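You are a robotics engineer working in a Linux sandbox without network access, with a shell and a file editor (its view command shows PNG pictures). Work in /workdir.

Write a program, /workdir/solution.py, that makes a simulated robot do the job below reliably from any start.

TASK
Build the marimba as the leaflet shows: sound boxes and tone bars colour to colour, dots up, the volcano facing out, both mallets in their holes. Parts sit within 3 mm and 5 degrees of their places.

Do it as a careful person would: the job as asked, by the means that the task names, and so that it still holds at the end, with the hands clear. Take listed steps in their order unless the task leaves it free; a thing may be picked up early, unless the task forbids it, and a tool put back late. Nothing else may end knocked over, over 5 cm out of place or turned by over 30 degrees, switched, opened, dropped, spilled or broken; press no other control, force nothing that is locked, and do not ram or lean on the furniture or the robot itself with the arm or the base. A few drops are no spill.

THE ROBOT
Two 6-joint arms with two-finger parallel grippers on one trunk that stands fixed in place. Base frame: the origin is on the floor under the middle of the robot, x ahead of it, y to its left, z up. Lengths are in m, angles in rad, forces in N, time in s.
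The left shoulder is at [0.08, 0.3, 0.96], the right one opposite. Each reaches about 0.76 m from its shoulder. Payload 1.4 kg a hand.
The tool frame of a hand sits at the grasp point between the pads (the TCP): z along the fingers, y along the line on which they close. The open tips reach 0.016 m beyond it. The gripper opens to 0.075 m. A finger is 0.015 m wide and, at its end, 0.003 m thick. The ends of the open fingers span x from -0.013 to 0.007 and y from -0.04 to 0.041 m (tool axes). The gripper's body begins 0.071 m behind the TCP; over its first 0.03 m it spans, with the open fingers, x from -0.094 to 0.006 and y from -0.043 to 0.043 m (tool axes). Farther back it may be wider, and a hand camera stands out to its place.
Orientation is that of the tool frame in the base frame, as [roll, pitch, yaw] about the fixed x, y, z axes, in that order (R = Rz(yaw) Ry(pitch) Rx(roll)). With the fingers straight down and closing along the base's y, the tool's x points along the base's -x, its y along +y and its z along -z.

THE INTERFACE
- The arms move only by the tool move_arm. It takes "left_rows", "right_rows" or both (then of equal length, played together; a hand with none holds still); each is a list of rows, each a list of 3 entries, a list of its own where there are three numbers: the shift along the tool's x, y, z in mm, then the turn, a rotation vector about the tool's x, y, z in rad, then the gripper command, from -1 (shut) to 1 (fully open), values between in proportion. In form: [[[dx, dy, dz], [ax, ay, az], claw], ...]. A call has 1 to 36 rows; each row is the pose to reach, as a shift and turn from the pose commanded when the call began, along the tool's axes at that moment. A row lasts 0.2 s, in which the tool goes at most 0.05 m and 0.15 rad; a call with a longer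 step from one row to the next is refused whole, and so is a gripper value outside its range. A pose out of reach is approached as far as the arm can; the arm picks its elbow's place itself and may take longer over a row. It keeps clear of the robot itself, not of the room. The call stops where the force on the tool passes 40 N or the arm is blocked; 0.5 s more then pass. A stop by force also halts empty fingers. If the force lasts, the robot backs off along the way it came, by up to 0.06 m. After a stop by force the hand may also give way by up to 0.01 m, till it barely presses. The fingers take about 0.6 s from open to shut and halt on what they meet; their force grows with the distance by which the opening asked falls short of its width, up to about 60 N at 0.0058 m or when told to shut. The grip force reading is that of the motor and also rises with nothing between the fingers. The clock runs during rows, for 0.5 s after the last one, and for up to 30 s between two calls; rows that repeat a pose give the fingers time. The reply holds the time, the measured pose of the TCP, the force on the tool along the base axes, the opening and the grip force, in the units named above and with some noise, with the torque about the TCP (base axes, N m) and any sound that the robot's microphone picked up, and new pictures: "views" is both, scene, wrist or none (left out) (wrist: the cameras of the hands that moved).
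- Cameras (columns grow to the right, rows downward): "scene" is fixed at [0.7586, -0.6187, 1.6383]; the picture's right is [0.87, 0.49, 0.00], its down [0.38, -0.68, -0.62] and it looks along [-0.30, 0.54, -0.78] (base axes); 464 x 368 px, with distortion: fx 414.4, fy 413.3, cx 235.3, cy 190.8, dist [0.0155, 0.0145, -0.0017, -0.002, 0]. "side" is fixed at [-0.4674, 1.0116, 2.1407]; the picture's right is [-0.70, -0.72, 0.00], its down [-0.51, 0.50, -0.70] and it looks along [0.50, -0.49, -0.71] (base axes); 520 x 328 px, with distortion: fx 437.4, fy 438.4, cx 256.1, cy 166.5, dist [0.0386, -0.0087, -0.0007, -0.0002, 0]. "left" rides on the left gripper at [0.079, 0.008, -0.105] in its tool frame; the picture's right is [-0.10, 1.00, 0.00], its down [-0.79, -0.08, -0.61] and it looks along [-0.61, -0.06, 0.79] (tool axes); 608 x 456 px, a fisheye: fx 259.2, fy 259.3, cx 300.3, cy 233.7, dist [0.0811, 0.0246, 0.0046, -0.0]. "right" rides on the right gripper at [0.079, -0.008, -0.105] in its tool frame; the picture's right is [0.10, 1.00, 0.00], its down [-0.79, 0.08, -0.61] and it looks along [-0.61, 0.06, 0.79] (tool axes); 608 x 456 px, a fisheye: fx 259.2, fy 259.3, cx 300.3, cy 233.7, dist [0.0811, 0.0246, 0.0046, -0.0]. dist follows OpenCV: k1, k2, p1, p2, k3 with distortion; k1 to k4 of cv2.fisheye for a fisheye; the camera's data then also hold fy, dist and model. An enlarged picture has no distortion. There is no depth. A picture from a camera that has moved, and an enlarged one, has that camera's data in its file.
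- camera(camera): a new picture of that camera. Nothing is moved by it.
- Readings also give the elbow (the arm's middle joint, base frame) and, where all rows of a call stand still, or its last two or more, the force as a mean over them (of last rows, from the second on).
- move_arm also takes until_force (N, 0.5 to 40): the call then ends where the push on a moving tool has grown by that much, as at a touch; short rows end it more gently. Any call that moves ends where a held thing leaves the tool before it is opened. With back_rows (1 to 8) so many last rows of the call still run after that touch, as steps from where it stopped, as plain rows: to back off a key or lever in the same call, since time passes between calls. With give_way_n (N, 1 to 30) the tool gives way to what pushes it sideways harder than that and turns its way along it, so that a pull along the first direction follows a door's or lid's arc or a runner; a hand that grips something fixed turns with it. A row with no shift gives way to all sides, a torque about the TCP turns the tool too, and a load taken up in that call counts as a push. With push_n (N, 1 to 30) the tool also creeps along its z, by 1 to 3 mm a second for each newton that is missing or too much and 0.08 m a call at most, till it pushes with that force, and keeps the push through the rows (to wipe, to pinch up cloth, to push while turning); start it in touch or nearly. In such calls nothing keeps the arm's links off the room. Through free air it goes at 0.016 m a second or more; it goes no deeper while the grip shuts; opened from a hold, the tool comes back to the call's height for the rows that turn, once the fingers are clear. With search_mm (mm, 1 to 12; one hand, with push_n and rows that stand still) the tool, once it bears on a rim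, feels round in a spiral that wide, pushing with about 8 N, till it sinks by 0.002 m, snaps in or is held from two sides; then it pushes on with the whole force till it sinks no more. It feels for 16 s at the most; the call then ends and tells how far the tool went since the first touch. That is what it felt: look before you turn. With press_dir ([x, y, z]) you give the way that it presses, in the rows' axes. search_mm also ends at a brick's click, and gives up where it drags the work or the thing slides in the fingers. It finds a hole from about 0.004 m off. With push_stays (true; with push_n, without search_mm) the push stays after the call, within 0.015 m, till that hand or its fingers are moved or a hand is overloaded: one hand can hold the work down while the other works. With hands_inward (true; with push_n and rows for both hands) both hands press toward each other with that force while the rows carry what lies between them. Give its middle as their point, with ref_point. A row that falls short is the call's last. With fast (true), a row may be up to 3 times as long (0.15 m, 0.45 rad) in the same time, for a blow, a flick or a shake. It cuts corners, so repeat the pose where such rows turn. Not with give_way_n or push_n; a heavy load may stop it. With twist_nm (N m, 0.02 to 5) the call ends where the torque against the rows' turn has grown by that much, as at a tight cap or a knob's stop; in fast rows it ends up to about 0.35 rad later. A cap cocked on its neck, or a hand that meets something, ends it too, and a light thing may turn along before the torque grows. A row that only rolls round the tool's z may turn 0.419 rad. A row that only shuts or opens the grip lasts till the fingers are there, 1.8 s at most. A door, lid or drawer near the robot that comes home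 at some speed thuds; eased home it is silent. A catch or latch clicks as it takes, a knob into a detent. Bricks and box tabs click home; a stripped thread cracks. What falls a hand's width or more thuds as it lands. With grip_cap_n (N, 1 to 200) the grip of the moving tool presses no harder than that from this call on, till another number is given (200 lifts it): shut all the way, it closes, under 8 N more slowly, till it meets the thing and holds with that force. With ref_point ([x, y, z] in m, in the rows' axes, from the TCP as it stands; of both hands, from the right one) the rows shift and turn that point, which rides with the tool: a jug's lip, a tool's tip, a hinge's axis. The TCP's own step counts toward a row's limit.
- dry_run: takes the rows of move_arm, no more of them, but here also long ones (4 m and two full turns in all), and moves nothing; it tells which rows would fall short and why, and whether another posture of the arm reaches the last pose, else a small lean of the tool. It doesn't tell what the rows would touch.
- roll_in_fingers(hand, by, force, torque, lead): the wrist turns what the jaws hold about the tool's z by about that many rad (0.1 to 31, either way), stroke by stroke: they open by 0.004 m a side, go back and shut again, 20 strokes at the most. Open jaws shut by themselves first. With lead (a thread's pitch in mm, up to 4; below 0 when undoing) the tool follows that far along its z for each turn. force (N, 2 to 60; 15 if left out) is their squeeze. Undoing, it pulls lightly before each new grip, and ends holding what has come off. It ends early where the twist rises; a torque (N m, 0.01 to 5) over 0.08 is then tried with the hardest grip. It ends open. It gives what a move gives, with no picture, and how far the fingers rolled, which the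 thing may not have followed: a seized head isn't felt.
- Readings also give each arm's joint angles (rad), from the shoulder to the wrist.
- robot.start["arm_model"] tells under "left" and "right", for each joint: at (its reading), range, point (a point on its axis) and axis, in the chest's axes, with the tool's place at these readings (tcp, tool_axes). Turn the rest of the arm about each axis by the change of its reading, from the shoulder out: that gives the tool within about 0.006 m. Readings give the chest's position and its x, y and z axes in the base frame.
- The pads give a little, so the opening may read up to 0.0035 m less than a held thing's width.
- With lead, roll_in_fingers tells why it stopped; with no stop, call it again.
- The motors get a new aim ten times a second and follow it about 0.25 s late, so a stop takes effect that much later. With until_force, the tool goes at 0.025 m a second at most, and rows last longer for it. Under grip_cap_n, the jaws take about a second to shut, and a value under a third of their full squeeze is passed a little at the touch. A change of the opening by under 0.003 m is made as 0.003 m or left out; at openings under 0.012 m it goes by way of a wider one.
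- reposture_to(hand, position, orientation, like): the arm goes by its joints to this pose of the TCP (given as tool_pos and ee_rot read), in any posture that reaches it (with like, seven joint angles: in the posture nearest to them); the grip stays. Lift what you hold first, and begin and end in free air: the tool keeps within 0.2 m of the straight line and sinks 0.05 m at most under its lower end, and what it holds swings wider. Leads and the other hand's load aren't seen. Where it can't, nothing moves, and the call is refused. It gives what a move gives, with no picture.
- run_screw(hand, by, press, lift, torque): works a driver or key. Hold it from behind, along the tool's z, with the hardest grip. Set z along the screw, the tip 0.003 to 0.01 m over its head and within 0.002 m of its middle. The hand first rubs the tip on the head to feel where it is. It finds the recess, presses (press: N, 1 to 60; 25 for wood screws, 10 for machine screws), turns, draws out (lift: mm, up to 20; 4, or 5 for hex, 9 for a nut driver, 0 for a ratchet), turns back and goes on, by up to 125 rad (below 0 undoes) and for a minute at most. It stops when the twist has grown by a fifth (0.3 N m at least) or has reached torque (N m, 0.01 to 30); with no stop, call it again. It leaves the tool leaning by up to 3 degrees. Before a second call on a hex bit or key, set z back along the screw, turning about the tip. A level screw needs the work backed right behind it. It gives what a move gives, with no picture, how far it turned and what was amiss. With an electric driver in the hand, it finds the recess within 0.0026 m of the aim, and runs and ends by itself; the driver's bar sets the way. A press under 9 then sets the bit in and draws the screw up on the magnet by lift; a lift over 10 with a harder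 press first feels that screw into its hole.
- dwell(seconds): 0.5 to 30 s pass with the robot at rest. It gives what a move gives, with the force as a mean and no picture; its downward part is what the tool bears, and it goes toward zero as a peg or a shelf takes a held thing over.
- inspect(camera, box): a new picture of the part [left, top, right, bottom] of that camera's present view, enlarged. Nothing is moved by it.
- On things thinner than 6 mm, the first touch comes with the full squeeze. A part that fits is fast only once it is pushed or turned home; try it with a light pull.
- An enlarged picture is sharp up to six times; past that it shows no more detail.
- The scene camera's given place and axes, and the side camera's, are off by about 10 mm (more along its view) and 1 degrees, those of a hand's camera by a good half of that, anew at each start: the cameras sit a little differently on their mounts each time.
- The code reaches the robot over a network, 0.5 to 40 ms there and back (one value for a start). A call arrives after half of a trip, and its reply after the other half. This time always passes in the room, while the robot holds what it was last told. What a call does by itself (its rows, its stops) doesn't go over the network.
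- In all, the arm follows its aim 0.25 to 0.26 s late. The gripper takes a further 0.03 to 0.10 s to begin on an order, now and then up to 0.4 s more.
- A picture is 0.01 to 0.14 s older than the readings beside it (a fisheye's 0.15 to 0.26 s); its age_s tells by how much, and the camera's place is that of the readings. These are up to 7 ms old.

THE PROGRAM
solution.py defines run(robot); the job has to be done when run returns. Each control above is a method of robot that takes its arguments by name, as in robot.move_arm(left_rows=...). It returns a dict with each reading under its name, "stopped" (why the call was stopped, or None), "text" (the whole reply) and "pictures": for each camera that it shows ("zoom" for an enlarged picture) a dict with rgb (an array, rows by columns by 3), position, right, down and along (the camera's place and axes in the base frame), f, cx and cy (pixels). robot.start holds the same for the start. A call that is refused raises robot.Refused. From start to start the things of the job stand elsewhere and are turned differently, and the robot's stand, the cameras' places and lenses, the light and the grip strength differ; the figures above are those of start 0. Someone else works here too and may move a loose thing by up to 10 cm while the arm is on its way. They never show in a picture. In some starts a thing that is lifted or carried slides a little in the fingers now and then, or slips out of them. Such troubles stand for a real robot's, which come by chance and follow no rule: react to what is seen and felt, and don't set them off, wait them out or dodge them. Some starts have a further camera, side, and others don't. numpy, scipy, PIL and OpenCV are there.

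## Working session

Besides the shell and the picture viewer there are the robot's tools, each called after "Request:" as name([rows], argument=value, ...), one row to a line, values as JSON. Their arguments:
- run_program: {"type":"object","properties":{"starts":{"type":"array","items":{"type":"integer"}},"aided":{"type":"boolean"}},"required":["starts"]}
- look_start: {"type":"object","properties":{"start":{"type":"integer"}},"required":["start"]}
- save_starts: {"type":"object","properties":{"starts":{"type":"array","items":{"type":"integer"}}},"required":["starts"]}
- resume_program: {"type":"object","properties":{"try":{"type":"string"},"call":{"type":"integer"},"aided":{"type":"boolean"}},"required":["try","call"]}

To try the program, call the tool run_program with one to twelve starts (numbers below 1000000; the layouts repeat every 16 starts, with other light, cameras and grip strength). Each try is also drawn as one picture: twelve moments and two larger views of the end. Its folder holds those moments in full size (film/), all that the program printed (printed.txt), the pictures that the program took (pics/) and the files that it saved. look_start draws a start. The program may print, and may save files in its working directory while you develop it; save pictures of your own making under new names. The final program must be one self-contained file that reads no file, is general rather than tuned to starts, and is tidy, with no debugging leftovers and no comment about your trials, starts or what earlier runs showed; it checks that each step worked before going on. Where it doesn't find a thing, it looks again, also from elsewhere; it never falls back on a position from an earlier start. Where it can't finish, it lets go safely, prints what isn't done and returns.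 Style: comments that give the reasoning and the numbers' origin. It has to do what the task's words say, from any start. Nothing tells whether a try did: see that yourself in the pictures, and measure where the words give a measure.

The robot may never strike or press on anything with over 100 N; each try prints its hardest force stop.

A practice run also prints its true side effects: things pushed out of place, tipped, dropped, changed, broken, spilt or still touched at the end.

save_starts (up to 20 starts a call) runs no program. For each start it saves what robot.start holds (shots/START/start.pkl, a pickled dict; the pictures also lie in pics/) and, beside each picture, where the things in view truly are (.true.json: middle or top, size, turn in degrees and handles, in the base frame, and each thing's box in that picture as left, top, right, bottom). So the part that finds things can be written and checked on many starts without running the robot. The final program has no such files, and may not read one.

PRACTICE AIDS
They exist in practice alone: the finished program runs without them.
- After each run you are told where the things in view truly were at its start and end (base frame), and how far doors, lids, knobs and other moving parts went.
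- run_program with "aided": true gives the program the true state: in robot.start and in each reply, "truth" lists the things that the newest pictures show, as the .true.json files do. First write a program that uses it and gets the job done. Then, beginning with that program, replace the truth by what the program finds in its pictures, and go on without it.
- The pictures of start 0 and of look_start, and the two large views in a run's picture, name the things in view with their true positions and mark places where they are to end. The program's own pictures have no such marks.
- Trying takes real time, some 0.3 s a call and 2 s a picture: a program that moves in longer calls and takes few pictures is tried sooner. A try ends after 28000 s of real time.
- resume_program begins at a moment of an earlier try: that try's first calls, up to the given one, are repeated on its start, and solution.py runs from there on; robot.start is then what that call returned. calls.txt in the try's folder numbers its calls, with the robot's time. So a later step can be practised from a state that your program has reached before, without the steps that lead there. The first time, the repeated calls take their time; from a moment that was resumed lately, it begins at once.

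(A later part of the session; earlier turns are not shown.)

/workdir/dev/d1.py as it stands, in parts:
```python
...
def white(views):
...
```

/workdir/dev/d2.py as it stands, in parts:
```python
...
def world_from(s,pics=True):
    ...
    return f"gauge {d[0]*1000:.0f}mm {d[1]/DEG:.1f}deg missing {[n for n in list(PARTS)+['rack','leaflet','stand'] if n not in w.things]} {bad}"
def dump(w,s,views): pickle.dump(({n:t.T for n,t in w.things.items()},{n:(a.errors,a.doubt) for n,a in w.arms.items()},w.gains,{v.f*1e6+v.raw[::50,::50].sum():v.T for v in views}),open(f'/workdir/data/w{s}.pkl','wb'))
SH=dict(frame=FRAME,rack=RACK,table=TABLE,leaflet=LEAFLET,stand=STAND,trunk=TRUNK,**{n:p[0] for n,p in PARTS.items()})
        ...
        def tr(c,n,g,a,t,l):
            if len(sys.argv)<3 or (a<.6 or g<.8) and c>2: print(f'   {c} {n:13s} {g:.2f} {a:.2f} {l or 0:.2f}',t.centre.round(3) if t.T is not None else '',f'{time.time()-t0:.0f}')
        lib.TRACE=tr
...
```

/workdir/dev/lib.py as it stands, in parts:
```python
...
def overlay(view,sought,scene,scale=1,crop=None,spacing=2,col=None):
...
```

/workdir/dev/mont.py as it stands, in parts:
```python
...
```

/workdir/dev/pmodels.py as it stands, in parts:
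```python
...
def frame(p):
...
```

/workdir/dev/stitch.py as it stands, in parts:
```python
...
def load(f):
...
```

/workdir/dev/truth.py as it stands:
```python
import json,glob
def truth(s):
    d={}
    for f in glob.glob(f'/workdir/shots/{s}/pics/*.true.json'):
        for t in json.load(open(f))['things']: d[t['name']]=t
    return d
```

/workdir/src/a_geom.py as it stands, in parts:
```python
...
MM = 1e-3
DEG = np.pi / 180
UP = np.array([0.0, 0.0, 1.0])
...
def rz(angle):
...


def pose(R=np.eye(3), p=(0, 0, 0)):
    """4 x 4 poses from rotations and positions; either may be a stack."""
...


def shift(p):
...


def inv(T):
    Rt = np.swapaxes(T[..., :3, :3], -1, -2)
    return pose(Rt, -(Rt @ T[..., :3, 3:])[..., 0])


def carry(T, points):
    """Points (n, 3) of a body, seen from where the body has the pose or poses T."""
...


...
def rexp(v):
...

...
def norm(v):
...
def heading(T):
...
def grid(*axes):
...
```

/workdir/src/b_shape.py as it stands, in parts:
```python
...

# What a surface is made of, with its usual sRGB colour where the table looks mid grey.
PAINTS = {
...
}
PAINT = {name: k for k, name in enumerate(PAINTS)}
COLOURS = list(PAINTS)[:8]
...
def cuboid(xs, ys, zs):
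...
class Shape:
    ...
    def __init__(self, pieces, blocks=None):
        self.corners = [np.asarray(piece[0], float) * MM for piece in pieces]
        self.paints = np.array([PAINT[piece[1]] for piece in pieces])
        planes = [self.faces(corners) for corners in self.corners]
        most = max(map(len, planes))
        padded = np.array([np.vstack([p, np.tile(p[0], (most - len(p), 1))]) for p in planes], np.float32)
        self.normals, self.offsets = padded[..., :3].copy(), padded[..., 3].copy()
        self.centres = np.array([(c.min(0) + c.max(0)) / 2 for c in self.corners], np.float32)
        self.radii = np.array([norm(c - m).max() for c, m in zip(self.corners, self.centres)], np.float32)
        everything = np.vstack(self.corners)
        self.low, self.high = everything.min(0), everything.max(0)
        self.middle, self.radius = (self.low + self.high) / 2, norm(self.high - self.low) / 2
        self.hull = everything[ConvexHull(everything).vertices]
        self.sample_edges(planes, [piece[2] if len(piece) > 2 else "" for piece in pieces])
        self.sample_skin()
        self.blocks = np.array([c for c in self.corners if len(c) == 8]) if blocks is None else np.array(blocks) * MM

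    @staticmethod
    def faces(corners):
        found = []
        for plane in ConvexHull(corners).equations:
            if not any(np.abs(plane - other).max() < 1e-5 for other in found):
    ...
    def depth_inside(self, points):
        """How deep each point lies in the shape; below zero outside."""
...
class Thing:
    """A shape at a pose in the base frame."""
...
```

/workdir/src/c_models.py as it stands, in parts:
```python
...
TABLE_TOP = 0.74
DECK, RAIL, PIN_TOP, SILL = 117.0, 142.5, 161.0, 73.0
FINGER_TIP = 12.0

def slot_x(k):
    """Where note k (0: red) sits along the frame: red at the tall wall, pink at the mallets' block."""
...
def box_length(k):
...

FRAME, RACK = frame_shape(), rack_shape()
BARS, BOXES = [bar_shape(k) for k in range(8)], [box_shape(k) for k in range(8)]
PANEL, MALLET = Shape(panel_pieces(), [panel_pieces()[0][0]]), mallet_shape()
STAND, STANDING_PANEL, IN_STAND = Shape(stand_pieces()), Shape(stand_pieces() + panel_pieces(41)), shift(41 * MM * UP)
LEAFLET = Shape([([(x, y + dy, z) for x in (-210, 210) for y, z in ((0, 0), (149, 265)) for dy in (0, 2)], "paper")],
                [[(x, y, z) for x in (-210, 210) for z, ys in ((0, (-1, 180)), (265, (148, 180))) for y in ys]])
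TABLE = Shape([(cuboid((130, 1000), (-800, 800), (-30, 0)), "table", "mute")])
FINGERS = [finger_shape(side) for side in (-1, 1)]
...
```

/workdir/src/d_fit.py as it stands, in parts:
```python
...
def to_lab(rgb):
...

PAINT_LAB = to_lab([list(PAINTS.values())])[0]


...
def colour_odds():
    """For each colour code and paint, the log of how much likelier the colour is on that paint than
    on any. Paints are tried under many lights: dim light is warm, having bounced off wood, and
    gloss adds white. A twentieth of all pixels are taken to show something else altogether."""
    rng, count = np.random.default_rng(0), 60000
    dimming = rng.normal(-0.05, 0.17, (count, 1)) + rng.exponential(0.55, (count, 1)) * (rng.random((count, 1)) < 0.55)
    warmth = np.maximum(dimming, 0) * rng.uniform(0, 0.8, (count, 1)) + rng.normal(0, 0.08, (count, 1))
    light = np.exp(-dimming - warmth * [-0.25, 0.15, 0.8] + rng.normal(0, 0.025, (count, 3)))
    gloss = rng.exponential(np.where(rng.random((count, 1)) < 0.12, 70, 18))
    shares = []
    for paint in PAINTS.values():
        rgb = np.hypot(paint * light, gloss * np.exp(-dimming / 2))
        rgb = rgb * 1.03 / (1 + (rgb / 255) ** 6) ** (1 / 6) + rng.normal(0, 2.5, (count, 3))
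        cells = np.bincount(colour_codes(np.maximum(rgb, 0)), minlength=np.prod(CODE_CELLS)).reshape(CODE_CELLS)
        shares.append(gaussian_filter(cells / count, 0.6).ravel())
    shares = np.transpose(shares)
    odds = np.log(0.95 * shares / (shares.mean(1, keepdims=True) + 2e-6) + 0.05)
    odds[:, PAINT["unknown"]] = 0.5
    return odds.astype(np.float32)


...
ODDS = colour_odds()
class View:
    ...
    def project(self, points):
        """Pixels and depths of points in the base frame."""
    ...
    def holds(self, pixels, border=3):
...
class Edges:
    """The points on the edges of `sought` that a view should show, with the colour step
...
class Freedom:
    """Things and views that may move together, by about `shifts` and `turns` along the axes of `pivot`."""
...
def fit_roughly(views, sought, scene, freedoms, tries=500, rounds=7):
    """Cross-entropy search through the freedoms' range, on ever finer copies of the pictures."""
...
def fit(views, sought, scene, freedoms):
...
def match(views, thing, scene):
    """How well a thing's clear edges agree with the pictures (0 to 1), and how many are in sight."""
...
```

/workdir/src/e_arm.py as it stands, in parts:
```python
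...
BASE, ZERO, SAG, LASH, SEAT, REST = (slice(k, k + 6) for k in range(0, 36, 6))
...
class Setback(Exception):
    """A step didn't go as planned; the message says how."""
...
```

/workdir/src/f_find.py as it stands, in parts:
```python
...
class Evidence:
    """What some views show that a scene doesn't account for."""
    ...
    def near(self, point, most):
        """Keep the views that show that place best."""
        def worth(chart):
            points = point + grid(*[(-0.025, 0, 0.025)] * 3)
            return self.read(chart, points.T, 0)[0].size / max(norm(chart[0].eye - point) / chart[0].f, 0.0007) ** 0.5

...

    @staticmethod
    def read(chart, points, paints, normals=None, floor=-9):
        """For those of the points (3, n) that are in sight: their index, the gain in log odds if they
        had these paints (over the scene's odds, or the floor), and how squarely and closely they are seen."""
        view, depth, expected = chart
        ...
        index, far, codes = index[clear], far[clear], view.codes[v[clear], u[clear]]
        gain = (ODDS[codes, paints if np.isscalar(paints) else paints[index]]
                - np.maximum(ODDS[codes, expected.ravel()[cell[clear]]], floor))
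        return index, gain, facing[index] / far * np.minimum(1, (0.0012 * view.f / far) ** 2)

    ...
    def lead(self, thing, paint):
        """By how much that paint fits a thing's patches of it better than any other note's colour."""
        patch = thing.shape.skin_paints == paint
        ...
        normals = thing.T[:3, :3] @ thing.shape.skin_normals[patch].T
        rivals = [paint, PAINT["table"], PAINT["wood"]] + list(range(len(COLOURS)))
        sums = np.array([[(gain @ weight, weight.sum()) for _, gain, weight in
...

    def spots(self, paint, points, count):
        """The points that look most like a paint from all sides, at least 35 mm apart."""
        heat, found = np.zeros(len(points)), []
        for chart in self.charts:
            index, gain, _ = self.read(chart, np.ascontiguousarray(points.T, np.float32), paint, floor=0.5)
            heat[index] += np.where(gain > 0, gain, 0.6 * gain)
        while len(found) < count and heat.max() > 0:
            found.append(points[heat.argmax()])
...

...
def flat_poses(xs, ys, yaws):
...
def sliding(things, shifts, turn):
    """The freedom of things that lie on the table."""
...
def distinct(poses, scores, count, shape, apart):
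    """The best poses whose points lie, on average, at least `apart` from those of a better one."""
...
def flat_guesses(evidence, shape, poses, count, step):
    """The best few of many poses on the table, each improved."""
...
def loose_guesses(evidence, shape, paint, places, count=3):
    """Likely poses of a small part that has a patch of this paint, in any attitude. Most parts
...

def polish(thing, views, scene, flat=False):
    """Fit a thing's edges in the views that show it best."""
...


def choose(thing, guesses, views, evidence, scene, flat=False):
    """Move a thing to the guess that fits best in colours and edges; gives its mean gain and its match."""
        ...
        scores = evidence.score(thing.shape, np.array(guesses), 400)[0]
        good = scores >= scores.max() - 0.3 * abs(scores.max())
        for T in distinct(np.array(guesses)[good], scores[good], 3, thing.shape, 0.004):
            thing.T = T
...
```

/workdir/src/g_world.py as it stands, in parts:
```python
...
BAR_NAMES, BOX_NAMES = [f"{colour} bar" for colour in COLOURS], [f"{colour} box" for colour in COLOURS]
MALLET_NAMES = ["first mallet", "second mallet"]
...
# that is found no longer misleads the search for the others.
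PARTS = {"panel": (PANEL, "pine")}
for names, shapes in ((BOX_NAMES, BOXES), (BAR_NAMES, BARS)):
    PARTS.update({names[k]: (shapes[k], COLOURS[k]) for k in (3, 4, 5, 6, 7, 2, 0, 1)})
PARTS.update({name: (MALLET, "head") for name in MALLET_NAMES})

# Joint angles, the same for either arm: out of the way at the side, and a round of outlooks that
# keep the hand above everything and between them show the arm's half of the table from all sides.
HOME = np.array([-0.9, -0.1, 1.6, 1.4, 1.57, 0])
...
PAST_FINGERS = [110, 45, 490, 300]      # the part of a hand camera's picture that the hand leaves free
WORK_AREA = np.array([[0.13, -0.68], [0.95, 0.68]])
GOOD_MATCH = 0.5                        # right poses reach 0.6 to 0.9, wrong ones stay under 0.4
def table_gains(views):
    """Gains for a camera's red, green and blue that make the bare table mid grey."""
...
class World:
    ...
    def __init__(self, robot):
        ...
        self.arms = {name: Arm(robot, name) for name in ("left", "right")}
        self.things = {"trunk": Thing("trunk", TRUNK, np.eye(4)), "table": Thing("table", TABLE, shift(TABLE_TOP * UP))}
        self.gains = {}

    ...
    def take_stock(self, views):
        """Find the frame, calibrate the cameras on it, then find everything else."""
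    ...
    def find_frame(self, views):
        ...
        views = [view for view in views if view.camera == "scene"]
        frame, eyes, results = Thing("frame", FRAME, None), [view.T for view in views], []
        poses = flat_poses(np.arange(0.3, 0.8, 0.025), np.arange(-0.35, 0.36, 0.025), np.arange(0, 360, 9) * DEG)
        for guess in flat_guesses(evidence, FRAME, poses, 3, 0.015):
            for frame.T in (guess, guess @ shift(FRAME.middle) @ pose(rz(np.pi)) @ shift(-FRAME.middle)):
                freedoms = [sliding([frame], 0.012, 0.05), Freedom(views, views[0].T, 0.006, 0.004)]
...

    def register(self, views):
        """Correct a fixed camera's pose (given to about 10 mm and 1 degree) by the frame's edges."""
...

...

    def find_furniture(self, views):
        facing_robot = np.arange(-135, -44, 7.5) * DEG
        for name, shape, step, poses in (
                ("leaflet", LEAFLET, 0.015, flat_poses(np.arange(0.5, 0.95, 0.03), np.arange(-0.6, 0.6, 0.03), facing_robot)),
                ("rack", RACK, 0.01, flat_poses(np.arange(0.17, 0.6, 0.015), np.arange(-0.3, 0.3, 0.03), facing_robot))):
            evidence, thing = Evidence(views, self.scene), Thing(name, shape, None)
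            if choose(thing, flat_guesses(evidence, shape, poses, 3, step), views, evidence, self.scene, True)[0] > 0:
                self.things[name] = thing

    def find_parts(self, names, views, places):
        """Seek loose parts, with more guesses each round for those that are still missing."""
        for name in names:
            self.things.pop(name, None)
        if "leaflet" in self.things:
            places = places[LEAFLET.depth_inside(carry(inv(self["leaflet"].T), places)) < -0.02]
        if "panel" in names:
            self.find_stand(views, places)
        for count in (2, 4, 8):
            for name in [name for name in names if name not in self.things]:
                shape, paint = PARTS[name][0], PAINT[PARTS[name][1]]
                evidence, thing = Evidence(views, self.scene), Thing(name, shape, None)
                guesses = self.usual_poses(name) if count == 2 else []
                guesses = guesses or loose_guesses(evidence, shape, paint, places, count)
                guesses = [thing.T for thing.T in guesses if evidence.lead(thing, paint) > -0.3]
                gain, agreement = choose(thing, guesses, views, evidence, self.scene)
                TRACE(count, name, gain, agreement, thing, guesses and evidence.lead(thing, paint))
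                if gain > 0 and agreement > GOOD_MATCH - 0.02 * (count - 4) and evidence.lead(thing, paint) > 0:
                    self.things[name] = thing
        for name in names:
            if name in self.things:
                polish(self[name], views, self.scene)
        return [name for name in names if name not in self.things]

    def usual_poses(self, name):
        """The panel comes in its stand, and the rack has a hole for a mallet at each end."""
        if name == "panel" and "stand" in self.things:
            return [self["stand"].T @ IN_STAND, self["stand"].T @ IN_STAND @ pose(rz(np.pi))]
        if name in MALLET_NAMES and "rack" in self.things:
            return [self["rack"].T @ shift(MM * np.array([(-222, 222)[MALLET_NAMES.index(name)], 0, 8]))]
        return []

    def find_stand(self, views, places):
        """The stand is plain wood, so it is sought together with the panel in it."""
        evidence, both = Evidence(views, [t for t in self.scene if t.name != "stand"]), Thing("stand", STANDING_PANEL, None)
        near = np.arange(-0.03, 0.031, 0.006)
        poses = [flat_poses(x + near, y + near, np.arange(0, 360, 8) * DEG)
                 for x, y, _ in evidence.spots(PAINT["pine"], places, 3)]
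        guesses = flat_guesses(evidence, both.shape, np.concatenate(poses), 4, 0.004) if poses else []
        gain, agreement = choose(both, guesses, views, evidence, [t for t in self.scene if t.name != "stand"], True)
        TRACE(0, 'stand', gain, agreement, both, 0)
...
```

```bash
cd /workdir && python - <<'E'
p='src/b_shape.py';s=open(p).read()
a=s.index('# What a surface is made of');b=s.index('PAINT = {')
s=s[:a]+'''# What a surface is made of, with its red, green and blue in the light that makes the table mid grey,
# before the camera rounds off the highlights. Measured in pictures of the kit.
PAINTS = {
    "red": (245, 50, 41), "orange": (307, 144, 55), "yellow": (289, 244, 74), "green": (74, 182, 83),
    "teal": (56, 190, 195), "blue": (59, 91, 216), "purple": (124, 66, 188), "pink": (311, 145, 212),
    "wood": (178, 120, 68), "dark": (57, 35, 25), "felt": (49, 43, 37), "brass": (130, 75, 22),
    "bar": (134, 59, 39), "hole": (24, 9, 7), "cream": (239, 208, 141), "stick": (211, 160, 96),
    "head": (65, 49, 39), "robot": (58, 54, 52), "table": (150, 150, 148), "paper": (273, 273, 290),
    "pine": (29, 64, 32), "maroon": (110, 20, 14), "unknown": (150, 130, 110),
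}
'''+s[b:]
open(p,'w').write(s)
p='src/d_fit.py';s=open(p).read()
s=s.replace('''PAINT_LAB = to_lab([list(PAINTS.values())])[0]
''','''def round_off(rgb):
    """How the cameras bend bright values toward white."""
    return rgb * 1.03 / (1 + (rgb / 255) ** 3.6) ** (1 / 3.6)


PAINT_LAB = to_lab(round_off(np.array([list(PAINTS.values())])))[0]
''')
a=s.index('    dimming = rng.normal');b=s.index('        cells = np.bincount')
s=s[:a]+'''    dimming = rng.normal(-0.05, 0.17, (count, 1)) + rng.exponential(0.45, (count, 1)) * (rng.random((count, 1)) < 0.64)
    warmth = np.maximum(dimming, 0) * rng.random((count, 1)) + rng.normal(0, 0.04, (count, 1))
    light = np.exp(-dimming - warmth * [-0.17, 0.19, 0.8] + rng.normal(0, 0.012, (count, 3)))
    gloss = rng.exponential(np.where(rng.random((count, 1)) < 0.34, 47, 5))
    vividness, noise = rng.normal(1, 0.055, (count, 1)), rng.normal(0, 1.2, (count, 3)) - rng.exponential(6, (count, 1))
    shares = []
    for paint in PAINTS.values():
        rgb = round_off(np.hypot(paint * light, gloss * np.exp(-dimming / 2)))
        rgb = rgb * vividness + rgb.mean(1, keepdims=True) * (1 - vividness) + noise
'''+s[b:]
open(p,'w').write(s)

p='src/f_find.py';s=open(p).read()
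a=s.index('def polish');b=s.index('def choose')
s=s[:a]+'''def lain_down(thing):
    """If a thing is close to lying on a side of its hull, on the table, that very pose."""
    shape, R = thing.shape, thing.T[:3, :3]
    down = R @ shape.sides[(shape.sides @ R[2]).argmin()]
    T = shift(thing.centre) @ pose(rexp(np.cross(down, -UP))) @ shift(-thing.centre) @ thing.T
    T[2, 3] += TABLE_TOP - carry(T, shape.hull)[:, 2].min()
    return T if down[2] < -0.95 and norm(carry(T, shape.hull) - carry(thing.T, shape.hull)).max() < 0.007 else None


def polish(thing, views, scene, flat=False):
    """Fit a thing's edges in the views that show it best. Lying flat is far likelier than nearly so."""
    scene = [other for other in scene if other is not thing] + [thing]
    sized = [(len(Edges(view, [thing], scene, spacing=12)), k) for k, view in enumerate(views)
             if view.holds(view.project(thing.centre)[0], -thing.shape.radius * view.f / 0.2)]
    views = [views[k] for size, k in sorted(sized, reverse=True)[:6] if size > 4]
    if not views:
        return 0.0
    turn, tilted = 0.003 / thing.shape.radius, (-1, None)
    if not flat:
        fit(views, [thing], scene, [Freedom([thing], shift(thing.centre), 0.003, 1.5 * turn)])
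        tilted, level = (match(views, thing, scene)[0], thing.T), lain_down(thing)
        if level is None:
            return tilted[0]
        thing.T = level
    fit(views, [thing], scene, [sliding([thing], 0.004 if flat else 0.002, turn)])
    agreement = match(views, thing, scene)[0]
    if agreement < tilted[0] - 0.12:
        agreement, thing.T = tilted
    return agreement


'''+s[b:]
open(p,'w').write(s)
p='src/b_shape.py';s=open(p).read()
s=s.replace('''        self.hull = everything[ConvexHull(everything).vertices]
''','''        self.hull = everything[ConvexHull(everything).vertices]
''').replace('''if blocks is None else np.array(blocks) * MM
''','''if blocks is None else np.array(blocks) * MM
        # The outward normals of the sides that the shape can lie on: those that the middle is over.
        around = self.faces(self.blocks.reshape(-1, 3))
        below = self.middle - (around[:, :3] @ self.middle + around[:, 3])[:, None] * around[:, :3]
        self.sides = around[(below @ around[:, :3].T + around[:, 3]).max(1) < 1e-6, :3]
''')
open(p,'w').write(s)

p='src/g_world.py';s=open(p).read()
a=s.index('    def find_parts');s=s[:a]+'''    def find_parts(self, names, views, places):
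        """Seek loose parts, with more guesses each round for those that are still missing."""
        for name in names:
            self.things.pop(name, None)
        if "leaflet" in self.things:
            places = places[LEAFLET.depth_inside(carry(inv(self["leaflet"].T), places)) < -0.02]
        for count in (2, 4, 8):
            for name in [name for name in names if name not in self.things]:
                shape, paint = PARTS[name][0], PAINT[PARTS[name][1]]
                if name == "panel":
                    self.find_stand(views, places, count)
                evidence, thing = Evidence(views, self.scene), Thing(name, shape, None)
                guesses = self.usual_poses(name) + loose_guesses(evidence, shape, paint, places, count)
                guesses = [thing.T for thing.T in guesses if evidence.lead(thing, paint) > -0.3]
                gain, agreement = choose(thing, guesses, views, evidence, self.scene)
                TRACE(count, name, gain, agreement, thing, guesses and evidence.lead(thing, paint))
                if gain > 0 and agreement > GOOD_MATCH - 0.02 * (count - 4) and evidence.lead(thing, paint) > 0:
                    self.things[name] = thing
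        for name in names:
            if name in self.things:
                polish(self[name], views, self.scene)
        return [name for name in names if name not in self.things]

    def usual_poses(self, name):
        """The panel comes in its stand, and the rack has a hole for a mallet at each end."""
        if name == "panel" and "stand" in self.things:
            return [self["stand"].T @ IN_STAND, self["stand"].T @ IN_STAND @ HALF_TURN]
        if name in MALLET_NAMES and "rack" in self.things:
            return [self["rack"].T @ shift(MM * np.array([x, 0, 8])) for x in (-222, 222)]
        return []

    def find_stand(self, views, places, count):
        """The stand is plain wood, so it is sought together with the panel in it."""
        scene = [thing for thing in self.scene if thing.name != "stand"]
        evidence, both = Evidence(views, scene), Thing("stand", STANDING_PANEL, None)
        places, guesses = places[np.abs(places[:, 2] - TABLE_TOP - 0.05) < 0.025], []
        for place in evidence.spots(PAINT["pine"], places, count // 2) + evidence.spots(PAINT["cream"], places, count):
            poses = flat_poses(*(place[:2, None] + np.arange(-0.06, 0.061, 0.008)), np.arange(0, 180, 10) * DEG)
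            guesses += flat_guesses(evidence.near(place, 7), both.shape, poses, 1, 0.005)
        gain, agreement = choose(both, guesses + [T @ HALF_TURN for T in guesses], views, evidence, scene, True)
        TRACE(count, 'stand', gain, agreement, both, 0)
        if gain > 0 and agreement > GOOD_MATCH:
            self.things["stand"] = Thing("stand", STAND, both.T)
'''
s=s.replace('''PARTS = {"panel": (PANEL, "pine")}
for names, shapes in ((BOX_NAMES, BOXES), (BAR_NAMES, BARS)):
    PARTS.update({names[k]: (shapes[k], COLOURS[k]) for k in (3, 4, 5, 6, 7, 2, 0, 1)})
PARTS.update({name: (MALLET, "head") for name in MALLET_NAMES})
''','''PARTS = {names[k]: (shapes[k], COLOURS[k]) for names, shapes in ((BOX_NAMES, BOXES), (BAR_NAMES, BARS))
         for k in (3, 4, 5, 6, 7, 2, 0, 1)}
PARTS.update({"panel": (PANEL, "pine"), **{name: (MALLET, "head") for name in MALLET_NAMES}})
''').replace("@ pose(rz(np.pi)) @","@ HALF_TURN @")
open(p,'w').write(s)
s=open('src/a_geom.py').read()
s=s.replace('''def inv(T):''','''HALF_TURN = pose(rz(np.pi))


def inv(T):''')
open('src/a_geom.py','w').write(s)
E
cd dev && export OMP_NUM_THREADS=1 && python -c "
from lib import *
print(BOXES[0].sides,BARS[0].sides,MALLET.sides)" && (python d2.py 1 2 3 4 5 6 7 8 > /tmp/a.txt 2>&1 & python d2.py 9 10 11 12 13 14 15 0 > /tmp/b.txt 2>&1; wait); cat /tmp/a.txt /tmp/b.txt
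```

```text
[[-1.    0.   -0.01]
 [-0.   -1.   -0.06]
 [ 0.    1.   -0.06]
 [ 1.   -0.   -0.01]
 [-0.   -0.    1.  ]
 [-0.   -0.   -1.  ]] [[-0. -0. -1.]
 [ 0. -1.  0.]
 [ 1. -0. -0.]
 [-1. -0. -0.]
 [ 0.  1. -0.]
 [-0. -0.  1.]] [[-0.   -1.   -0.05]
 [-1.    0.   -0.05]
 [ 1.   -0.   -0.05]
 [ 0.    1.   -0.05]
 [-0.   -0.   -1.  ]
 [ 0.    0.    1.  ]]
1 30 33s gauge 8mm 0.2deg missing [] []
   4 blue box      1.44 0.36 2.43 [ 0.25 -0.15  0.81] 26
   4 pink box      1.23 0.20 2.71 [ 0.26 -0.05  0.8 ] 27
   4 yellow box    1.94 0.40 3.94 [ 0.24 -0.2   0.84] 28
   8 blue box      2.00 0.47 2.40 [ 0.27 -0.16  0.79] 31
   8 pink box      1.23 0.20 2.71 [ 0.26 -0.05  0.8 ] 33
   8 yellow box    1.96 0.39 3.96 [ 0.24 -0.2   0.84] 34
2 26 38s gauge 15mm 0.1deg missing ['pink box', 'yellow box'] []
3 30 35s gauge 11mm 0.6deg missing [] []
4 30 31s gauge 6mm 0.6deg missing [] []
   4 purple bar    3.25 0.56 4.30 [ 0.23 -0.26  0.75] 27
   4 stand         1.51 0.20 0.00 [0.93 0.27 0.78] 29
   4 panel         -0.50 0.00 0.00 [0.12 0.06 0.78] 29
5 28 36s gauge 16mm 0.0deg missing [] []
6 28 38s gauge 14mm 0.4deg missing [] []
   4 blue box      1.49 0.26 3.72 [ 0.23 -0.12  0.81] 33
   4 stand         2.69 0.05 0.00 [0.89 0.18 0.78] 35
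   4 panel         -1.38 0.04 -0.10 [0.25 0.2  0.75] 36
   8 blue box      1.49 0.26 3.72 [ 0.23 -0.12  0.81] 37
   8 stand         2.69 0.05 0.00 [0.89 0.2  0.78] 39
   8 panel         0.08 0.07 1.71 [ 0.6  -0.67  0.88] 40
7 30 44s gauge 3mm 1.2deg missing ['blue box', 'panel', 'stand'] []
   4 yellow box    2.15 0.36 3.97 [ 0.24 -0.1   0.84] 30
   4 stand         0.68 0.07 0.00 [0.93 0.21 0.78] 32
   4 panel         -0.25 0.01 -0.33 [ 0.45 -0.67  0.85] 33
   8 yellow box    2.15 0.36 3.97 [ 0.24 -0.1   0.84] 35
8 28 42s gauge 4mm 1.3deg missing ['yellow box'] []
9 28 31s gauge 16mm 0.6deg missing [] []
   4 pink box      2.29 0.25 3.26 [ 0.39 -0.08  0.77] 27
10 30 33s gauge 6mm 1.1deg missing [] []
   4 orange bar    3.71 0.13 2.25 [ 0.26 -0.14  0.77] 28
   8 orange bar    3.71 0.13 2.25 [ 0.26 -0.14  0.77] 30
11 30 34s gauge 13mm 0.8deg missing ['orange bar'] []
12 28 35s gauge 9mm 0.3deg missing ['panel'] []
   4 orange bar    4.05 0.04 1.28 [ 0.28 -0.18  0.78] 25
   8 orange bar    4.20 0.05 1.48 [ 0.27 -0.19  0.79] 27
13 28 31s gauge 6mm 0.3deg missing ['orange bar'] []
14 30 39s gauge 13mm 0.2deg missing [] []
   4 purple bar    3.44 0.51 5.06 [ 0.21 -0.3   0.75] 28
   4 pink bar      3.29 0.49 3.48 [0.2  0.37 0.75] 29
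   8 pink bar      3.76 0.50 3.88 [0.2  0.37 0.75] 32
15 28 37s gauge 10mm 0.4deg missing [] []
0 28 34s gauge 26mm 0.9deg missing [] []
```

```bash
cd /workdir && python - <<'E'
p='src/b_shape.py';s=open(p).read()
a=s.index("        # The outward normals of the sides that");b=s.index("    @staticmethod\n    def faces")
s=s[:a]+'''        # The outward normals of the long sides that the shape can lie on: those that its middle is over.
        around = self.faces(self.blocks.reshape(-1, 3))
        heights = -around[:, :3] @ self.middle - around[:, 3]
        below = self.middle + heights[:, None] * around[:, :3]
        self.sides = around[((below @ around[:, :3].T + around[:, 3]).max(1) < 1e-6) & (heights < 0.03), :3]

'''+s[b:]
open(p,'w').write(s)
p='src/f_find.py';s=open(p).read()
s=s.replace('''    def read(chart, points, paints, normals=None, floor=-9):
        """For those of the points (3, n) that are in sight: their index, the gain in log odds if they
        had these paints (over the scene's odds, or the floor), and how squarely and closely they are seen."""''','''    def read(chart, points, paints, normals=None, rivals=()):
        """For those of the points (3, n) that are in sight: their index, the gain in log odds if they had
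        these paints rather than the scene's or a rival one, and how squarely and closely they are seen."""''')
s=s.replace('''        gain = (ODDS[codes, paints if np.isscalar(paints) else paints[index]]
                - np.maximum(ODDS[codes, expected.ravel()[cell[clear]]], floor))
''','''        gain = (ODDS[codes, paints if np.isscalar(paints) else paints[index]]
                - np.max([ODDS[codes, other] for other in (expected.ravel()[cell[clear]], *rivals)], 0))
''').replace('''        heat, found = np.zeros(len(points)), []
        for chart in self.charts:
            index, gain, _ = self.read(chart, np.ascontiguousarray(points.T, np.float32), paint, floor=0.5)
            heat[index] += np.where(gain > 0, gain, 0.6 * gain)
''','''        heat, found, columns = np.zeros(len(points)), [], np.ascontiguousarray(points.T, np.float32)
        for chart in self.charts:
            index, gain, _ = self.read(chart, columns, paint, rivals=(PAINT["unknown"], PAINT["wood"]))
            heat[index] += np.where(gain > 0, gain, 0.6 * gain)
''')
open(p,'w').write(s)
p='src/c_models.py';s=open(p).read()
s=s.replace('''FRAME, RACK = frame_shape''','''def seat(x, y, z):
    return shift(MM * np.array([x, y, z], float))


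FRAME, RACK = frame_shape''')
s=s.replace('shift(41 * MM * UP)','seat(0, 0, 41)')
open(p,'w').write(s)
p='src/g_world.py';s=open(p).read()
s=s.replace('''WORK_AREA = np.array([[0.13, -0.68], [0.95, 0.68]])''','''WORK_AREA = np.array([[0.13, -0.66], [0.87, 0.66]])''')
s=s.replace('''
# Joint angles, the same''','''
# Where each part belongs, in the frame's axes. A collar rests on the deck and a bar on the rails.
SEATS = {name: seat(slot_x(k), 0, DECK + 20 - box_length(k) / 2) for k, name in enumerate(BOX_NAMES)}
SEATS["panel"] = seat(0, -81.3, SILL + 31)
SEATS.update({name: seat(slot_x(k), 0, RAIL + 6) for k, name in enumerate(BAR_NAMES)})
SEATS.update({name: seat(222, y, MALLET_FOOT) for name, y in zip(MALLET_NAMES, (32, -32))})

# Joint angles, the same''')
a=s.index('    def usual_poses');b=s.index('    def find_stand')
s=s[:a]+'''    def usual_poses(self, name):
        """A part may be in its seat, in the stand, or in one of the rack's slots or end holes."""
        poses = [self["frame"].T @ SEATS[name]]
        if name == "panel" and "stand" in self.things:
            poses += [self["stand"].T @ IN_STAND, self["stand"].T @ IN_STAND @ HALF_TURN]
        if name in MALLET_NAMES and "rack" in self.things:
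            poses += [self["rack"].T @ seat(x, 0, 8) for x in (-222, 222)]
        if name in BOX_NAMES and "rack" in self.things:
            poses += [self["rack"].T @ seat(x, 0, 8 + box_length(BOX_NAMES.index(name)) / 2) for x in range(-175, 200, 50)]
        return poses

'''+s[b:]
open(p,'w').write(s)
s=open('src/c_models.py').read()
s=s.replace("FINGER_TIP = 12.0","FINGER_TIP, MALLET_FOOT = 12.0, 85.0");open('src/c_models.py','w').write(s)
p='src/f_find.py';s=open(p).read()
s=s.replace('''        good = scores >= scores.max() - 0.3 * abs(scores.max())
        for T in distinct(np.array(guesses)[good], scores[good], 3, thing.shape, 0.004):''','''        good = scores >= scores.max() - 0.4 * abs(scores.max())
        for T in distinct(np.array(guesses)[good], scores[good], 4, thing.shape, 0.004):''')
open(p,'w').write(s)
s=open('dev/d2.py').read()
s=s.replace("(a<.6 or g<.8) and c>2","(a<.6 or g<.8 or (l or 0)<0) and c>2");open('dev/d2.py','w').write(s)
E
cd dev && export OMP_NUM_THREADS=1 && (python d2.py 2 7 8 5 > /tmp/a.txt 2>&1 & python d2.py 11 12 13 15 > /tmp/b.txt 2>&1; wait); cat /tmp/a.txt /tmp/b.txt
```

```text
2 26 38s gauge 15mm 0.1deg missing [] []
   4 stand         2.76 0.04 0.00 [0.89 0.2  0.78] 37
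   4 panel         -1.44 0.08 0.33 [ 0.28 -0.03  0.75] 38
7 30 46s gauge 3mm 1.2deg missing [] []
8 28 35s gauge 4mm 1.3deg missing [] []
   4 purple bar    3.25 0.56 4.34 [ 0.23 -0.26  0.75] 31
5 28 38s gauge 16mm 0.0deg missing [] []
   4 orange bar    3.82 0.13 2.37 [ 0.26 -0.14  0.78] 39
   8 orange bar    3.82 0.13 2.37 [ 0.26 -0.14  0.78] 41
11 30 45s gauge 13mm 0.8deg missing ['orange bar'] []
   4 panel         3.50 0.86 -0.29 [0.59 0.34 0.78] 33
   8 panel         3.50 0.86 -0.29 [0.59 0.34 0.78] 35
12 28 40s gauge 9mm 0.3deg missing ['panel'] []
   4 orange bar    4.45 0.04 2.08 [ 0.28 -0.26  0.77] 31
   8 orange bar    4.39 0.06 1.48 [ 0.28 -0.21  0.77] 33
13 28 37s gauge 6mm 0.3deg missing ['orange bar'] []
   4 purple bar    3.44 0.51 5.06 [ 0.21 -0.3   0.75] 30
   4 pink bar      3.29 0.49 3.48 [0.2  0.37 0.75] 31
   4 second mallet 2.56 0.54 2.39 [0.26 0.29 0.84] 32
   8 pink bar      3.48 0.52 3.77 [0.2  0.37 0.75] 33
15 28 39s gauge 10mm 0.4deg missing [] []
```

```bash
cd /workdir && python - <<'E'
p='src/f_find.py';s=open(p).read()
s=s.replace('''        rivals = [paint, PAINT["table"], PAINT["wood"]] + list(range(len(COLOURS)))''','''        rivals = [paint, PAINT["table"], PAINT["wood"]] + list(range(len(COLOURS))) * (paint < len(COLOURS))''')
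s=s.replace('''        """By how much that paint fits a thing's patches of it better than any other note's colour."""''','''        """By how much a paint fits a thing's patches of it better than the table, wood or another note's colour."""''')
open(p,'w').write(s)
p='src/c_models.py';s=open(p).read()
s=s.replace('cuboid((130, 1000), (-800, 800), (-30, 0))','cuboid((0, 720), (-800, 800), (-30, 0))');open(p,'w').write(s)
p='src/g_world.py';s=open(p).read()
s=s.replace('Thing("table", TABLE, shift(TABLE_TOP * UP))','Thing("table", TABLE, shift((0.14, 0, TABLE_TOP)))')
s=s.replace('''    def find_furniture(self, views):
''','''    def find_furniture(self, views):
        """The table begins where a third of a line across the room is grey."""
        evidence, xs = Evidence(views, self.scene), np.arange(0.14, 0.45, 0.005)
        points = grid(xs, np.arange(-0.55, 0.55, 0.01), [TABLE_TOP])
        votes = [evidence.read(chart, points.T, PAINT["table"], rivals=[PAINT["unknown"]])[:2] for chart in evidence.charts]
        line, gain = (np.concatenate(column) for column in zip(*votes))
        line = line * len(xs) // len(points)
        self["table"].T[0, 3] = xs[np.argmax(np.bincount(line, gain >= 0, len(xs)) > np.bincount(line, None, len(xs)) / 3)]
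''')
s=s.replace('''        if "leaflet" in self.things:
            places =''','''        places = places[places[:, 0] > self["table"].T[0, 3]]
        if "leaflet" in self.things:
            places =''')
open(p,'w').write(s)
s=open('dev/d2.py').read()
s=s.replace("deg missing","deg edge {w['table'].T[0,3]-w['frame'].T[0,3]:.3f} missing");open('dev/d2.py','w').write(s)
E
cd dev && export OMP_NUM_THREADS=1 && (python d2.py 1 2 3 4 5 6 7 8 > /tmp/a.txt 2>&1 & python d2.py 9 10 11 12 13 14 15 0 > /tmp/b.txt 2>&1; wait); cat /tmp/a.txt /tmp/b.txt
```

```text
1 30 34s gauge 8mm 0.2deg edge -0.272 missing [] []
2 26 36s gauge 16mm 0.0deg edge -0.395 missing [] []
3 30 37s gauge 11mm 0.6deg edge -0.285 missing [] []
4 the left hand's camera can't be matched to the frame
   4 purple bar    3.25 0.56 4.34 [ 0.23 -0.26  0.75] 33
   4 panel         3.12 0.83 -0.09 [0.55 0.41 0.78] 35
   8 panel         3.12 0.83 -0.09 [0.55 0.41 0.78] 38
5 28 43s gauge 16mm 0.0deg edge -0.297 missing ['panel'] []
6 28 37s gauge 14mm 0.4deg edge -0.277 missing [] []
   4 stand         0.40 0.05 0.00 [0.92 0.24 0.78] 35
   4 panel         -1.39 0.06 0.36 [ 0.28 -0.03  0.75] 36
7 30 43s gauge 3mm 1.2deg edge -0.263 missing [] []
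8 28 34s gauge 4mm 1.3deg edge -0.278 missing [] []
9 28 35s gauge 16mm 0.6deg edge -0.273 missing [] []
10 30 41s gauge 6mm 1.1deg edge -0.297 missing [] []
11 the left hand's camera can't be matched to the frame
12 28 36s gauge 9mm 0.3deg edge -0.279 missing [] []
13 28 35s gauge 6mm 0.4deg edge -0.285 missing [] []
   4 pink box      2.56 0.43 2.04 [0.33 0.02 0.75] 33
14 30 45s gauge 13mm 0.2deg edge -0.277 missing [] []
   4 purple bar    3.41 0.52 5.06 [ 0.21 -0.3   0.75] 29
15 28 34s gauge 10mm 0.4deg edge -0.271 missing [] []
0 28 33s gauge 25mm 0.9deg edge -0.279 missing [] []
```

```bash
cd /workdir/dev && export OMP_NUM_THREADS=1 && cat > t.py <<'E'
from d2 import *
import lib
om=lib.match
def m(v,t,sc):
    r=om(v,t,sc)
    if len(v)==1: print(f'{v[0].camera[0]}{vs.index(v[0])}:{r[0]:.2f}/{r[1]}',end=' ')
    return r
lib.match=m
for s in(4,11):
    w,vs=world_from(s);w.find_furniture=lambda v:1/0
    try: w.take_stock(vs)
    except Exception as e: print(e)
    for a in w.arms.values(): print(a.name,a.errors[BASE],a.errors[ZERO])
    T,E,G,V=pickle.load(open(f'/workdir/data/w{s}.pkl','rb'));print(E['left'][0][BASE],E['left'][0][ZERO])
E
python t.py
```

```text
l17:0.22/523 l16:0.34/450 l14:0.42/381 l19:0.40/363 l20:0.45/358 l15:0.40/353 l18:0.38/295 l13:0.47/268 l12:0.53/97 l17:0.35/545 l16:0.33/414 l14:0.42/373 l19:0.41/358 l20:0.46/377 l15:0.41/348 l18:0.37/283 l13:0.38/214 the left hand's camera can't be matched to the frame
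left [ 0.01 -0.   -0.   -0.   -0.01 -0.01] [ 0.   -0.    0.01  0.   -0.01 -0.02]
right [ 0.    0.   -0.    0.   -0.01  0.  ] [0.   0.   0.01 0.   0.   0.  ]
[ 0.01 -0.   -0.    0.   -0.01  0.01] [-0.   -0.    0.01  0.02 -0.02 -0.  ]
l17:0.39/516 l16:0.31/446 l14:0.34/395 l20:0.49/343 l19:0.44/368 l15:0.35/348 l18:0.43/287 l13:0.37/228 l12:0.31/92 l17:0.39/516 l16:0.31/446 l14:0.34/395 l20:0.49/343 l19:0.44/368 l15:0.35/348 l18:0.43/287 l13:0.37/228 l12:0.31/92 the left hand's camera can't be matched to the frame
left [ 0.    0.   -0.    0.   -0.01  0.  ] [0.   0.   0.01 0.   0.   0.  ]
right [ 0.    0.   -0.    0.   -0.01  0.  ] [0.   0.   0.01 0.   0.   0.  ]
[-0.02 -0.01 -0.    0.01 -0.01  0.  ] [-0.   -0.    0.01 -0.06 -0.    0.05]
```

```bash
cd /workdir/dev && export OMP_NUM_THREADS=1 && cat > t.py <<'E'
from d2 import *
import lib
om=lib.match
def m(v,t,sc):
    r=om(v,t,sc);print(f'({t.T[0,3]:.3f} {t.T[1,3]:.3f} {heading(t.T)/DEG:.0f}):{r[0]:.2f}',end=' ')
    return r
lib.match=m
for s in(4,11,0,13,2):
    w,vs=world_from(s);w.register=lambda v:1/0
    try: w.take_stock(vs)
    except Exception as e: print(truth(s)['marimba frame']['centre'])
E
python t.py
```

```text
(0.581 0.069 -90):0.47 (0.566 0.052 91):0.32 (0.571 0.056 87):0.35 (0.584 0.085 -90):0.43 (0.584 0.073 -89):0.50 (0.564 0.050 84):0.54 [0.568, 0.059, 0.82]
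(0.564 0.017 91):0.34 (0.571 0.042 -89):0.32 (0.572 0.037 -89):0.32 (0.564 0.012 91):0.34 (0.564 0.017 91):0.33 (0.571 0.042 -89):0.32 [0.594, 0.041, 0.82]
(0.552 0.100 -89):0.91 (0.544 0.103 92):0.32 (0.546 0.105 91):0.32 (0.554 0.101 -89):0.91 (0.553 0.101 -89):0.91 (0.545 0.105 91):0.32 [0.568, 0.109, 0.82]
(0.625 0.023 -90):0.87 (0.607 0.017 93):0.36 (0.607 0.016 93):0.35 (0.625 0.023 -90):0.86 (0.607 0.020 90):0.32 (0.625 0.023 -90):0.86 [0.618, 0.009, 0.82]
(0.585 0.019 160):0.94 (0.535 0.041 -15):0.35 (0.586 0.020 160):0.94 (0.568 0.036 -14):0.40 (0.586 0.021 160):0.94 (0.576 0.039 -26):0.53 [0.582, 0.01, 0.82]
```

```bash
cd /workdir && python - <<'E'
p='src/g_world.py';s=open(p).read()
a=s.index('        frame, eyes, results =');b=s.index('    def register')
s=s[:a]+'''        frame, results = Thing("frame", FRAME, None), []
        poses = flat_poses(np.arange(0.3, 0.8, 0.025), np.arange(-0.35, 0.36, 0.025), np.arange(0, 360, 9) * DEG)
        for guess in flat_guesses(evidence, FRAME, poses, 6, 0.015):
            for frame.T in (guess, guess @ shift(FRAME.middle) @ HALF_TURN @ shift(-FRAME.middle)):
                # The frame may leave the table's plane here, to take up the camera's error.
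                freedom = Freedom([frame], shift(frame.centre), (0.016, 0.016, 0.012), (0.018, 0.018, 0.05))
                fit_roughly(views, [frame], [frame], [freedom], 1500, 10)
                fit(views, [frame], [frame], [freedom])
                results.append((match(views, frame, [frame])[0], frame.T))
            agreement, best = max(results, key=lambda result: result[0])
            if agreement > 0.7:
                break
        if agreement < 0.35:
            raise Setback("the frame isn't in sight")
        frame.T = flat_poses(*best[:2, 3:], [heading(best)])[0]
        self.things["frame"] = frame

'''+s[b:]
s=s.replace('''                guesses = [thing.T for thing.T in guesses if evidence.lead(thing, paint) > -0.3]
''','''                guesses = [thing.T for thing.T in guesses if evidence.lead(thing, paint) > -0.3]
''')
open(p,'w').write(s)
p='src/f_find.py';s=open(p).read()
s=s.replace('''        """By how much a paint fits a thing's patches of it better than the table, wood or another note's colour."""
''','''        """By how much a note's colour fits a thing's patches of it better than the table, wood or another note's."""
        if paint >= len(COLOURS):
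            return 1.0
''').replace(" + list(range(len(COLOURS))) * (paint < len(COLOURS))"," + list(range(len(COLOURS)))")
open(p,'w').write(s)
E
cd dev; export OMP_NUM_THREADS=1; sed -i 's/for s in(4,11,0,13,2):/for s in range(16):/' t.py; python t.py
```

```text
(0.546 0.100 -89):0.93 (0.540 0.111 91):0.33 [0.568, 0.109, 0.82]
(0.466 -0.046 -90):0.85 (0.459 -0.060 96):0.70 [0.468, -0.041, 0.82]
(0.584 0.030 160):0.95 (0.529 0.048 -15):0.38 [0.582, 0.01, 0.82]
(0.516 0.113 -90):0.94 (0.507 0.100 83):0.57 [0.52, 0.101, 0.82]
(0.566 0.067 -89):0.89 (0.560 0.051 91):0.32 [0.568, 0.059, 0.82]
(0.480 0.104 -91):0.96 (0.489 0.089 89):0.56 [0.487, 0.074, 0.82]
(0.537 -0.026 -90):0.91 (0.520 -0.046 95):0.47 [0.518, -0.041, 0.82]
(0.414 0.010 -91):0.92 (0.418 -0.002 89):0.31 [0.418, 0.009, 0.82]
(0.468 0.079 -91):0.82 (0.468 0.046 83):0.55 [0.468, 0.059, 0.82]
(0.532 -0.057 -91):0.95 (0.524 -0.055 95):0.48 [0.518, -0.041, 0.82]
(0.520 0.009 88):0.36 (0.544 0.025 -89):0.90 [0.536, 0.009, 0.82]
(0.560 0.017 90):0.33 (0.570 0.042 -89):0.30 (0.567 0.034 -89):0.32 (0.558 0.015 90):0.34 (0.558 0.015 90):0.34 (0.567 0.035 -89):0.33 (0.567 0.034 -89):0.32 (0.557 0.014 90):0.34 (0.436 0.040 -4):0.29 (0.467 0.051 -177):0.17 (0.567 0.034 -89):0.33 (0.556 0.013 90):0.34 [0.594, 0.041, 0.82]
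(0.531 -0.041 96):0.40 (0.517 -0.027 -90):0.92 [0.518, -0.041, 0.82]
(0.635 0.023 -90):0.89 (0.610 0.022 93):0.39 [0.618, 0.009, 0.82]
(0.453 0.006 96):0.44 (0.450 0.016 -90):0.94 [0.468, 0.009, 0.82]
(0.484 0.089 -90):0.18 (0.479 0.044 91):0.00 (0.481 0.067 93):0.00 (0.456 0.080 -89):0.48 (0.453 0.074 -90):0.49 (0.465 0.067 86):0.00 (0.480 0.062 93):0.00 (0.455 0.077 -89):0.49 (0.453 0.074 -89):0.49 (0.478 0.043 91):0.00 (0.485 0.090 -90):0.17 (0.481 0.053 94):0.00 [0.468, 0.059, 0.82]
```

```bash
cd /workdir/dev && export OMP_NUM_THREADS=1 && cat > t.py <<'E'
from d2 import *
rows=[]
for s in(11,15):
    w,v=world_from(s);views=[x for x in v if x.camera=='scene'];g=table_gains(views);print(views[0].eye,len(views),g)
    f=truth(s)['marimba frame'];fr=Thing('f',FRAME,pose(rz(f['yaw']*DEG),(*f['centre'][:2],.74))@shift((-.011,.002,0)))
    rows.append(np.hstack([cv2.resize(overlay(x,[fr],[fr],spacing=3),(330,330)) for x in views[:4]]))
cv2.imwrite('/workdir/v/a.png',np.vstack(rows))
E
python t.py
```

```text
[0.86 0.6  1.71] 6 [1.02 1.06 1.16]
[-0.22 -1.32  1.87] 4 [0.91 0.92 0.99]
```

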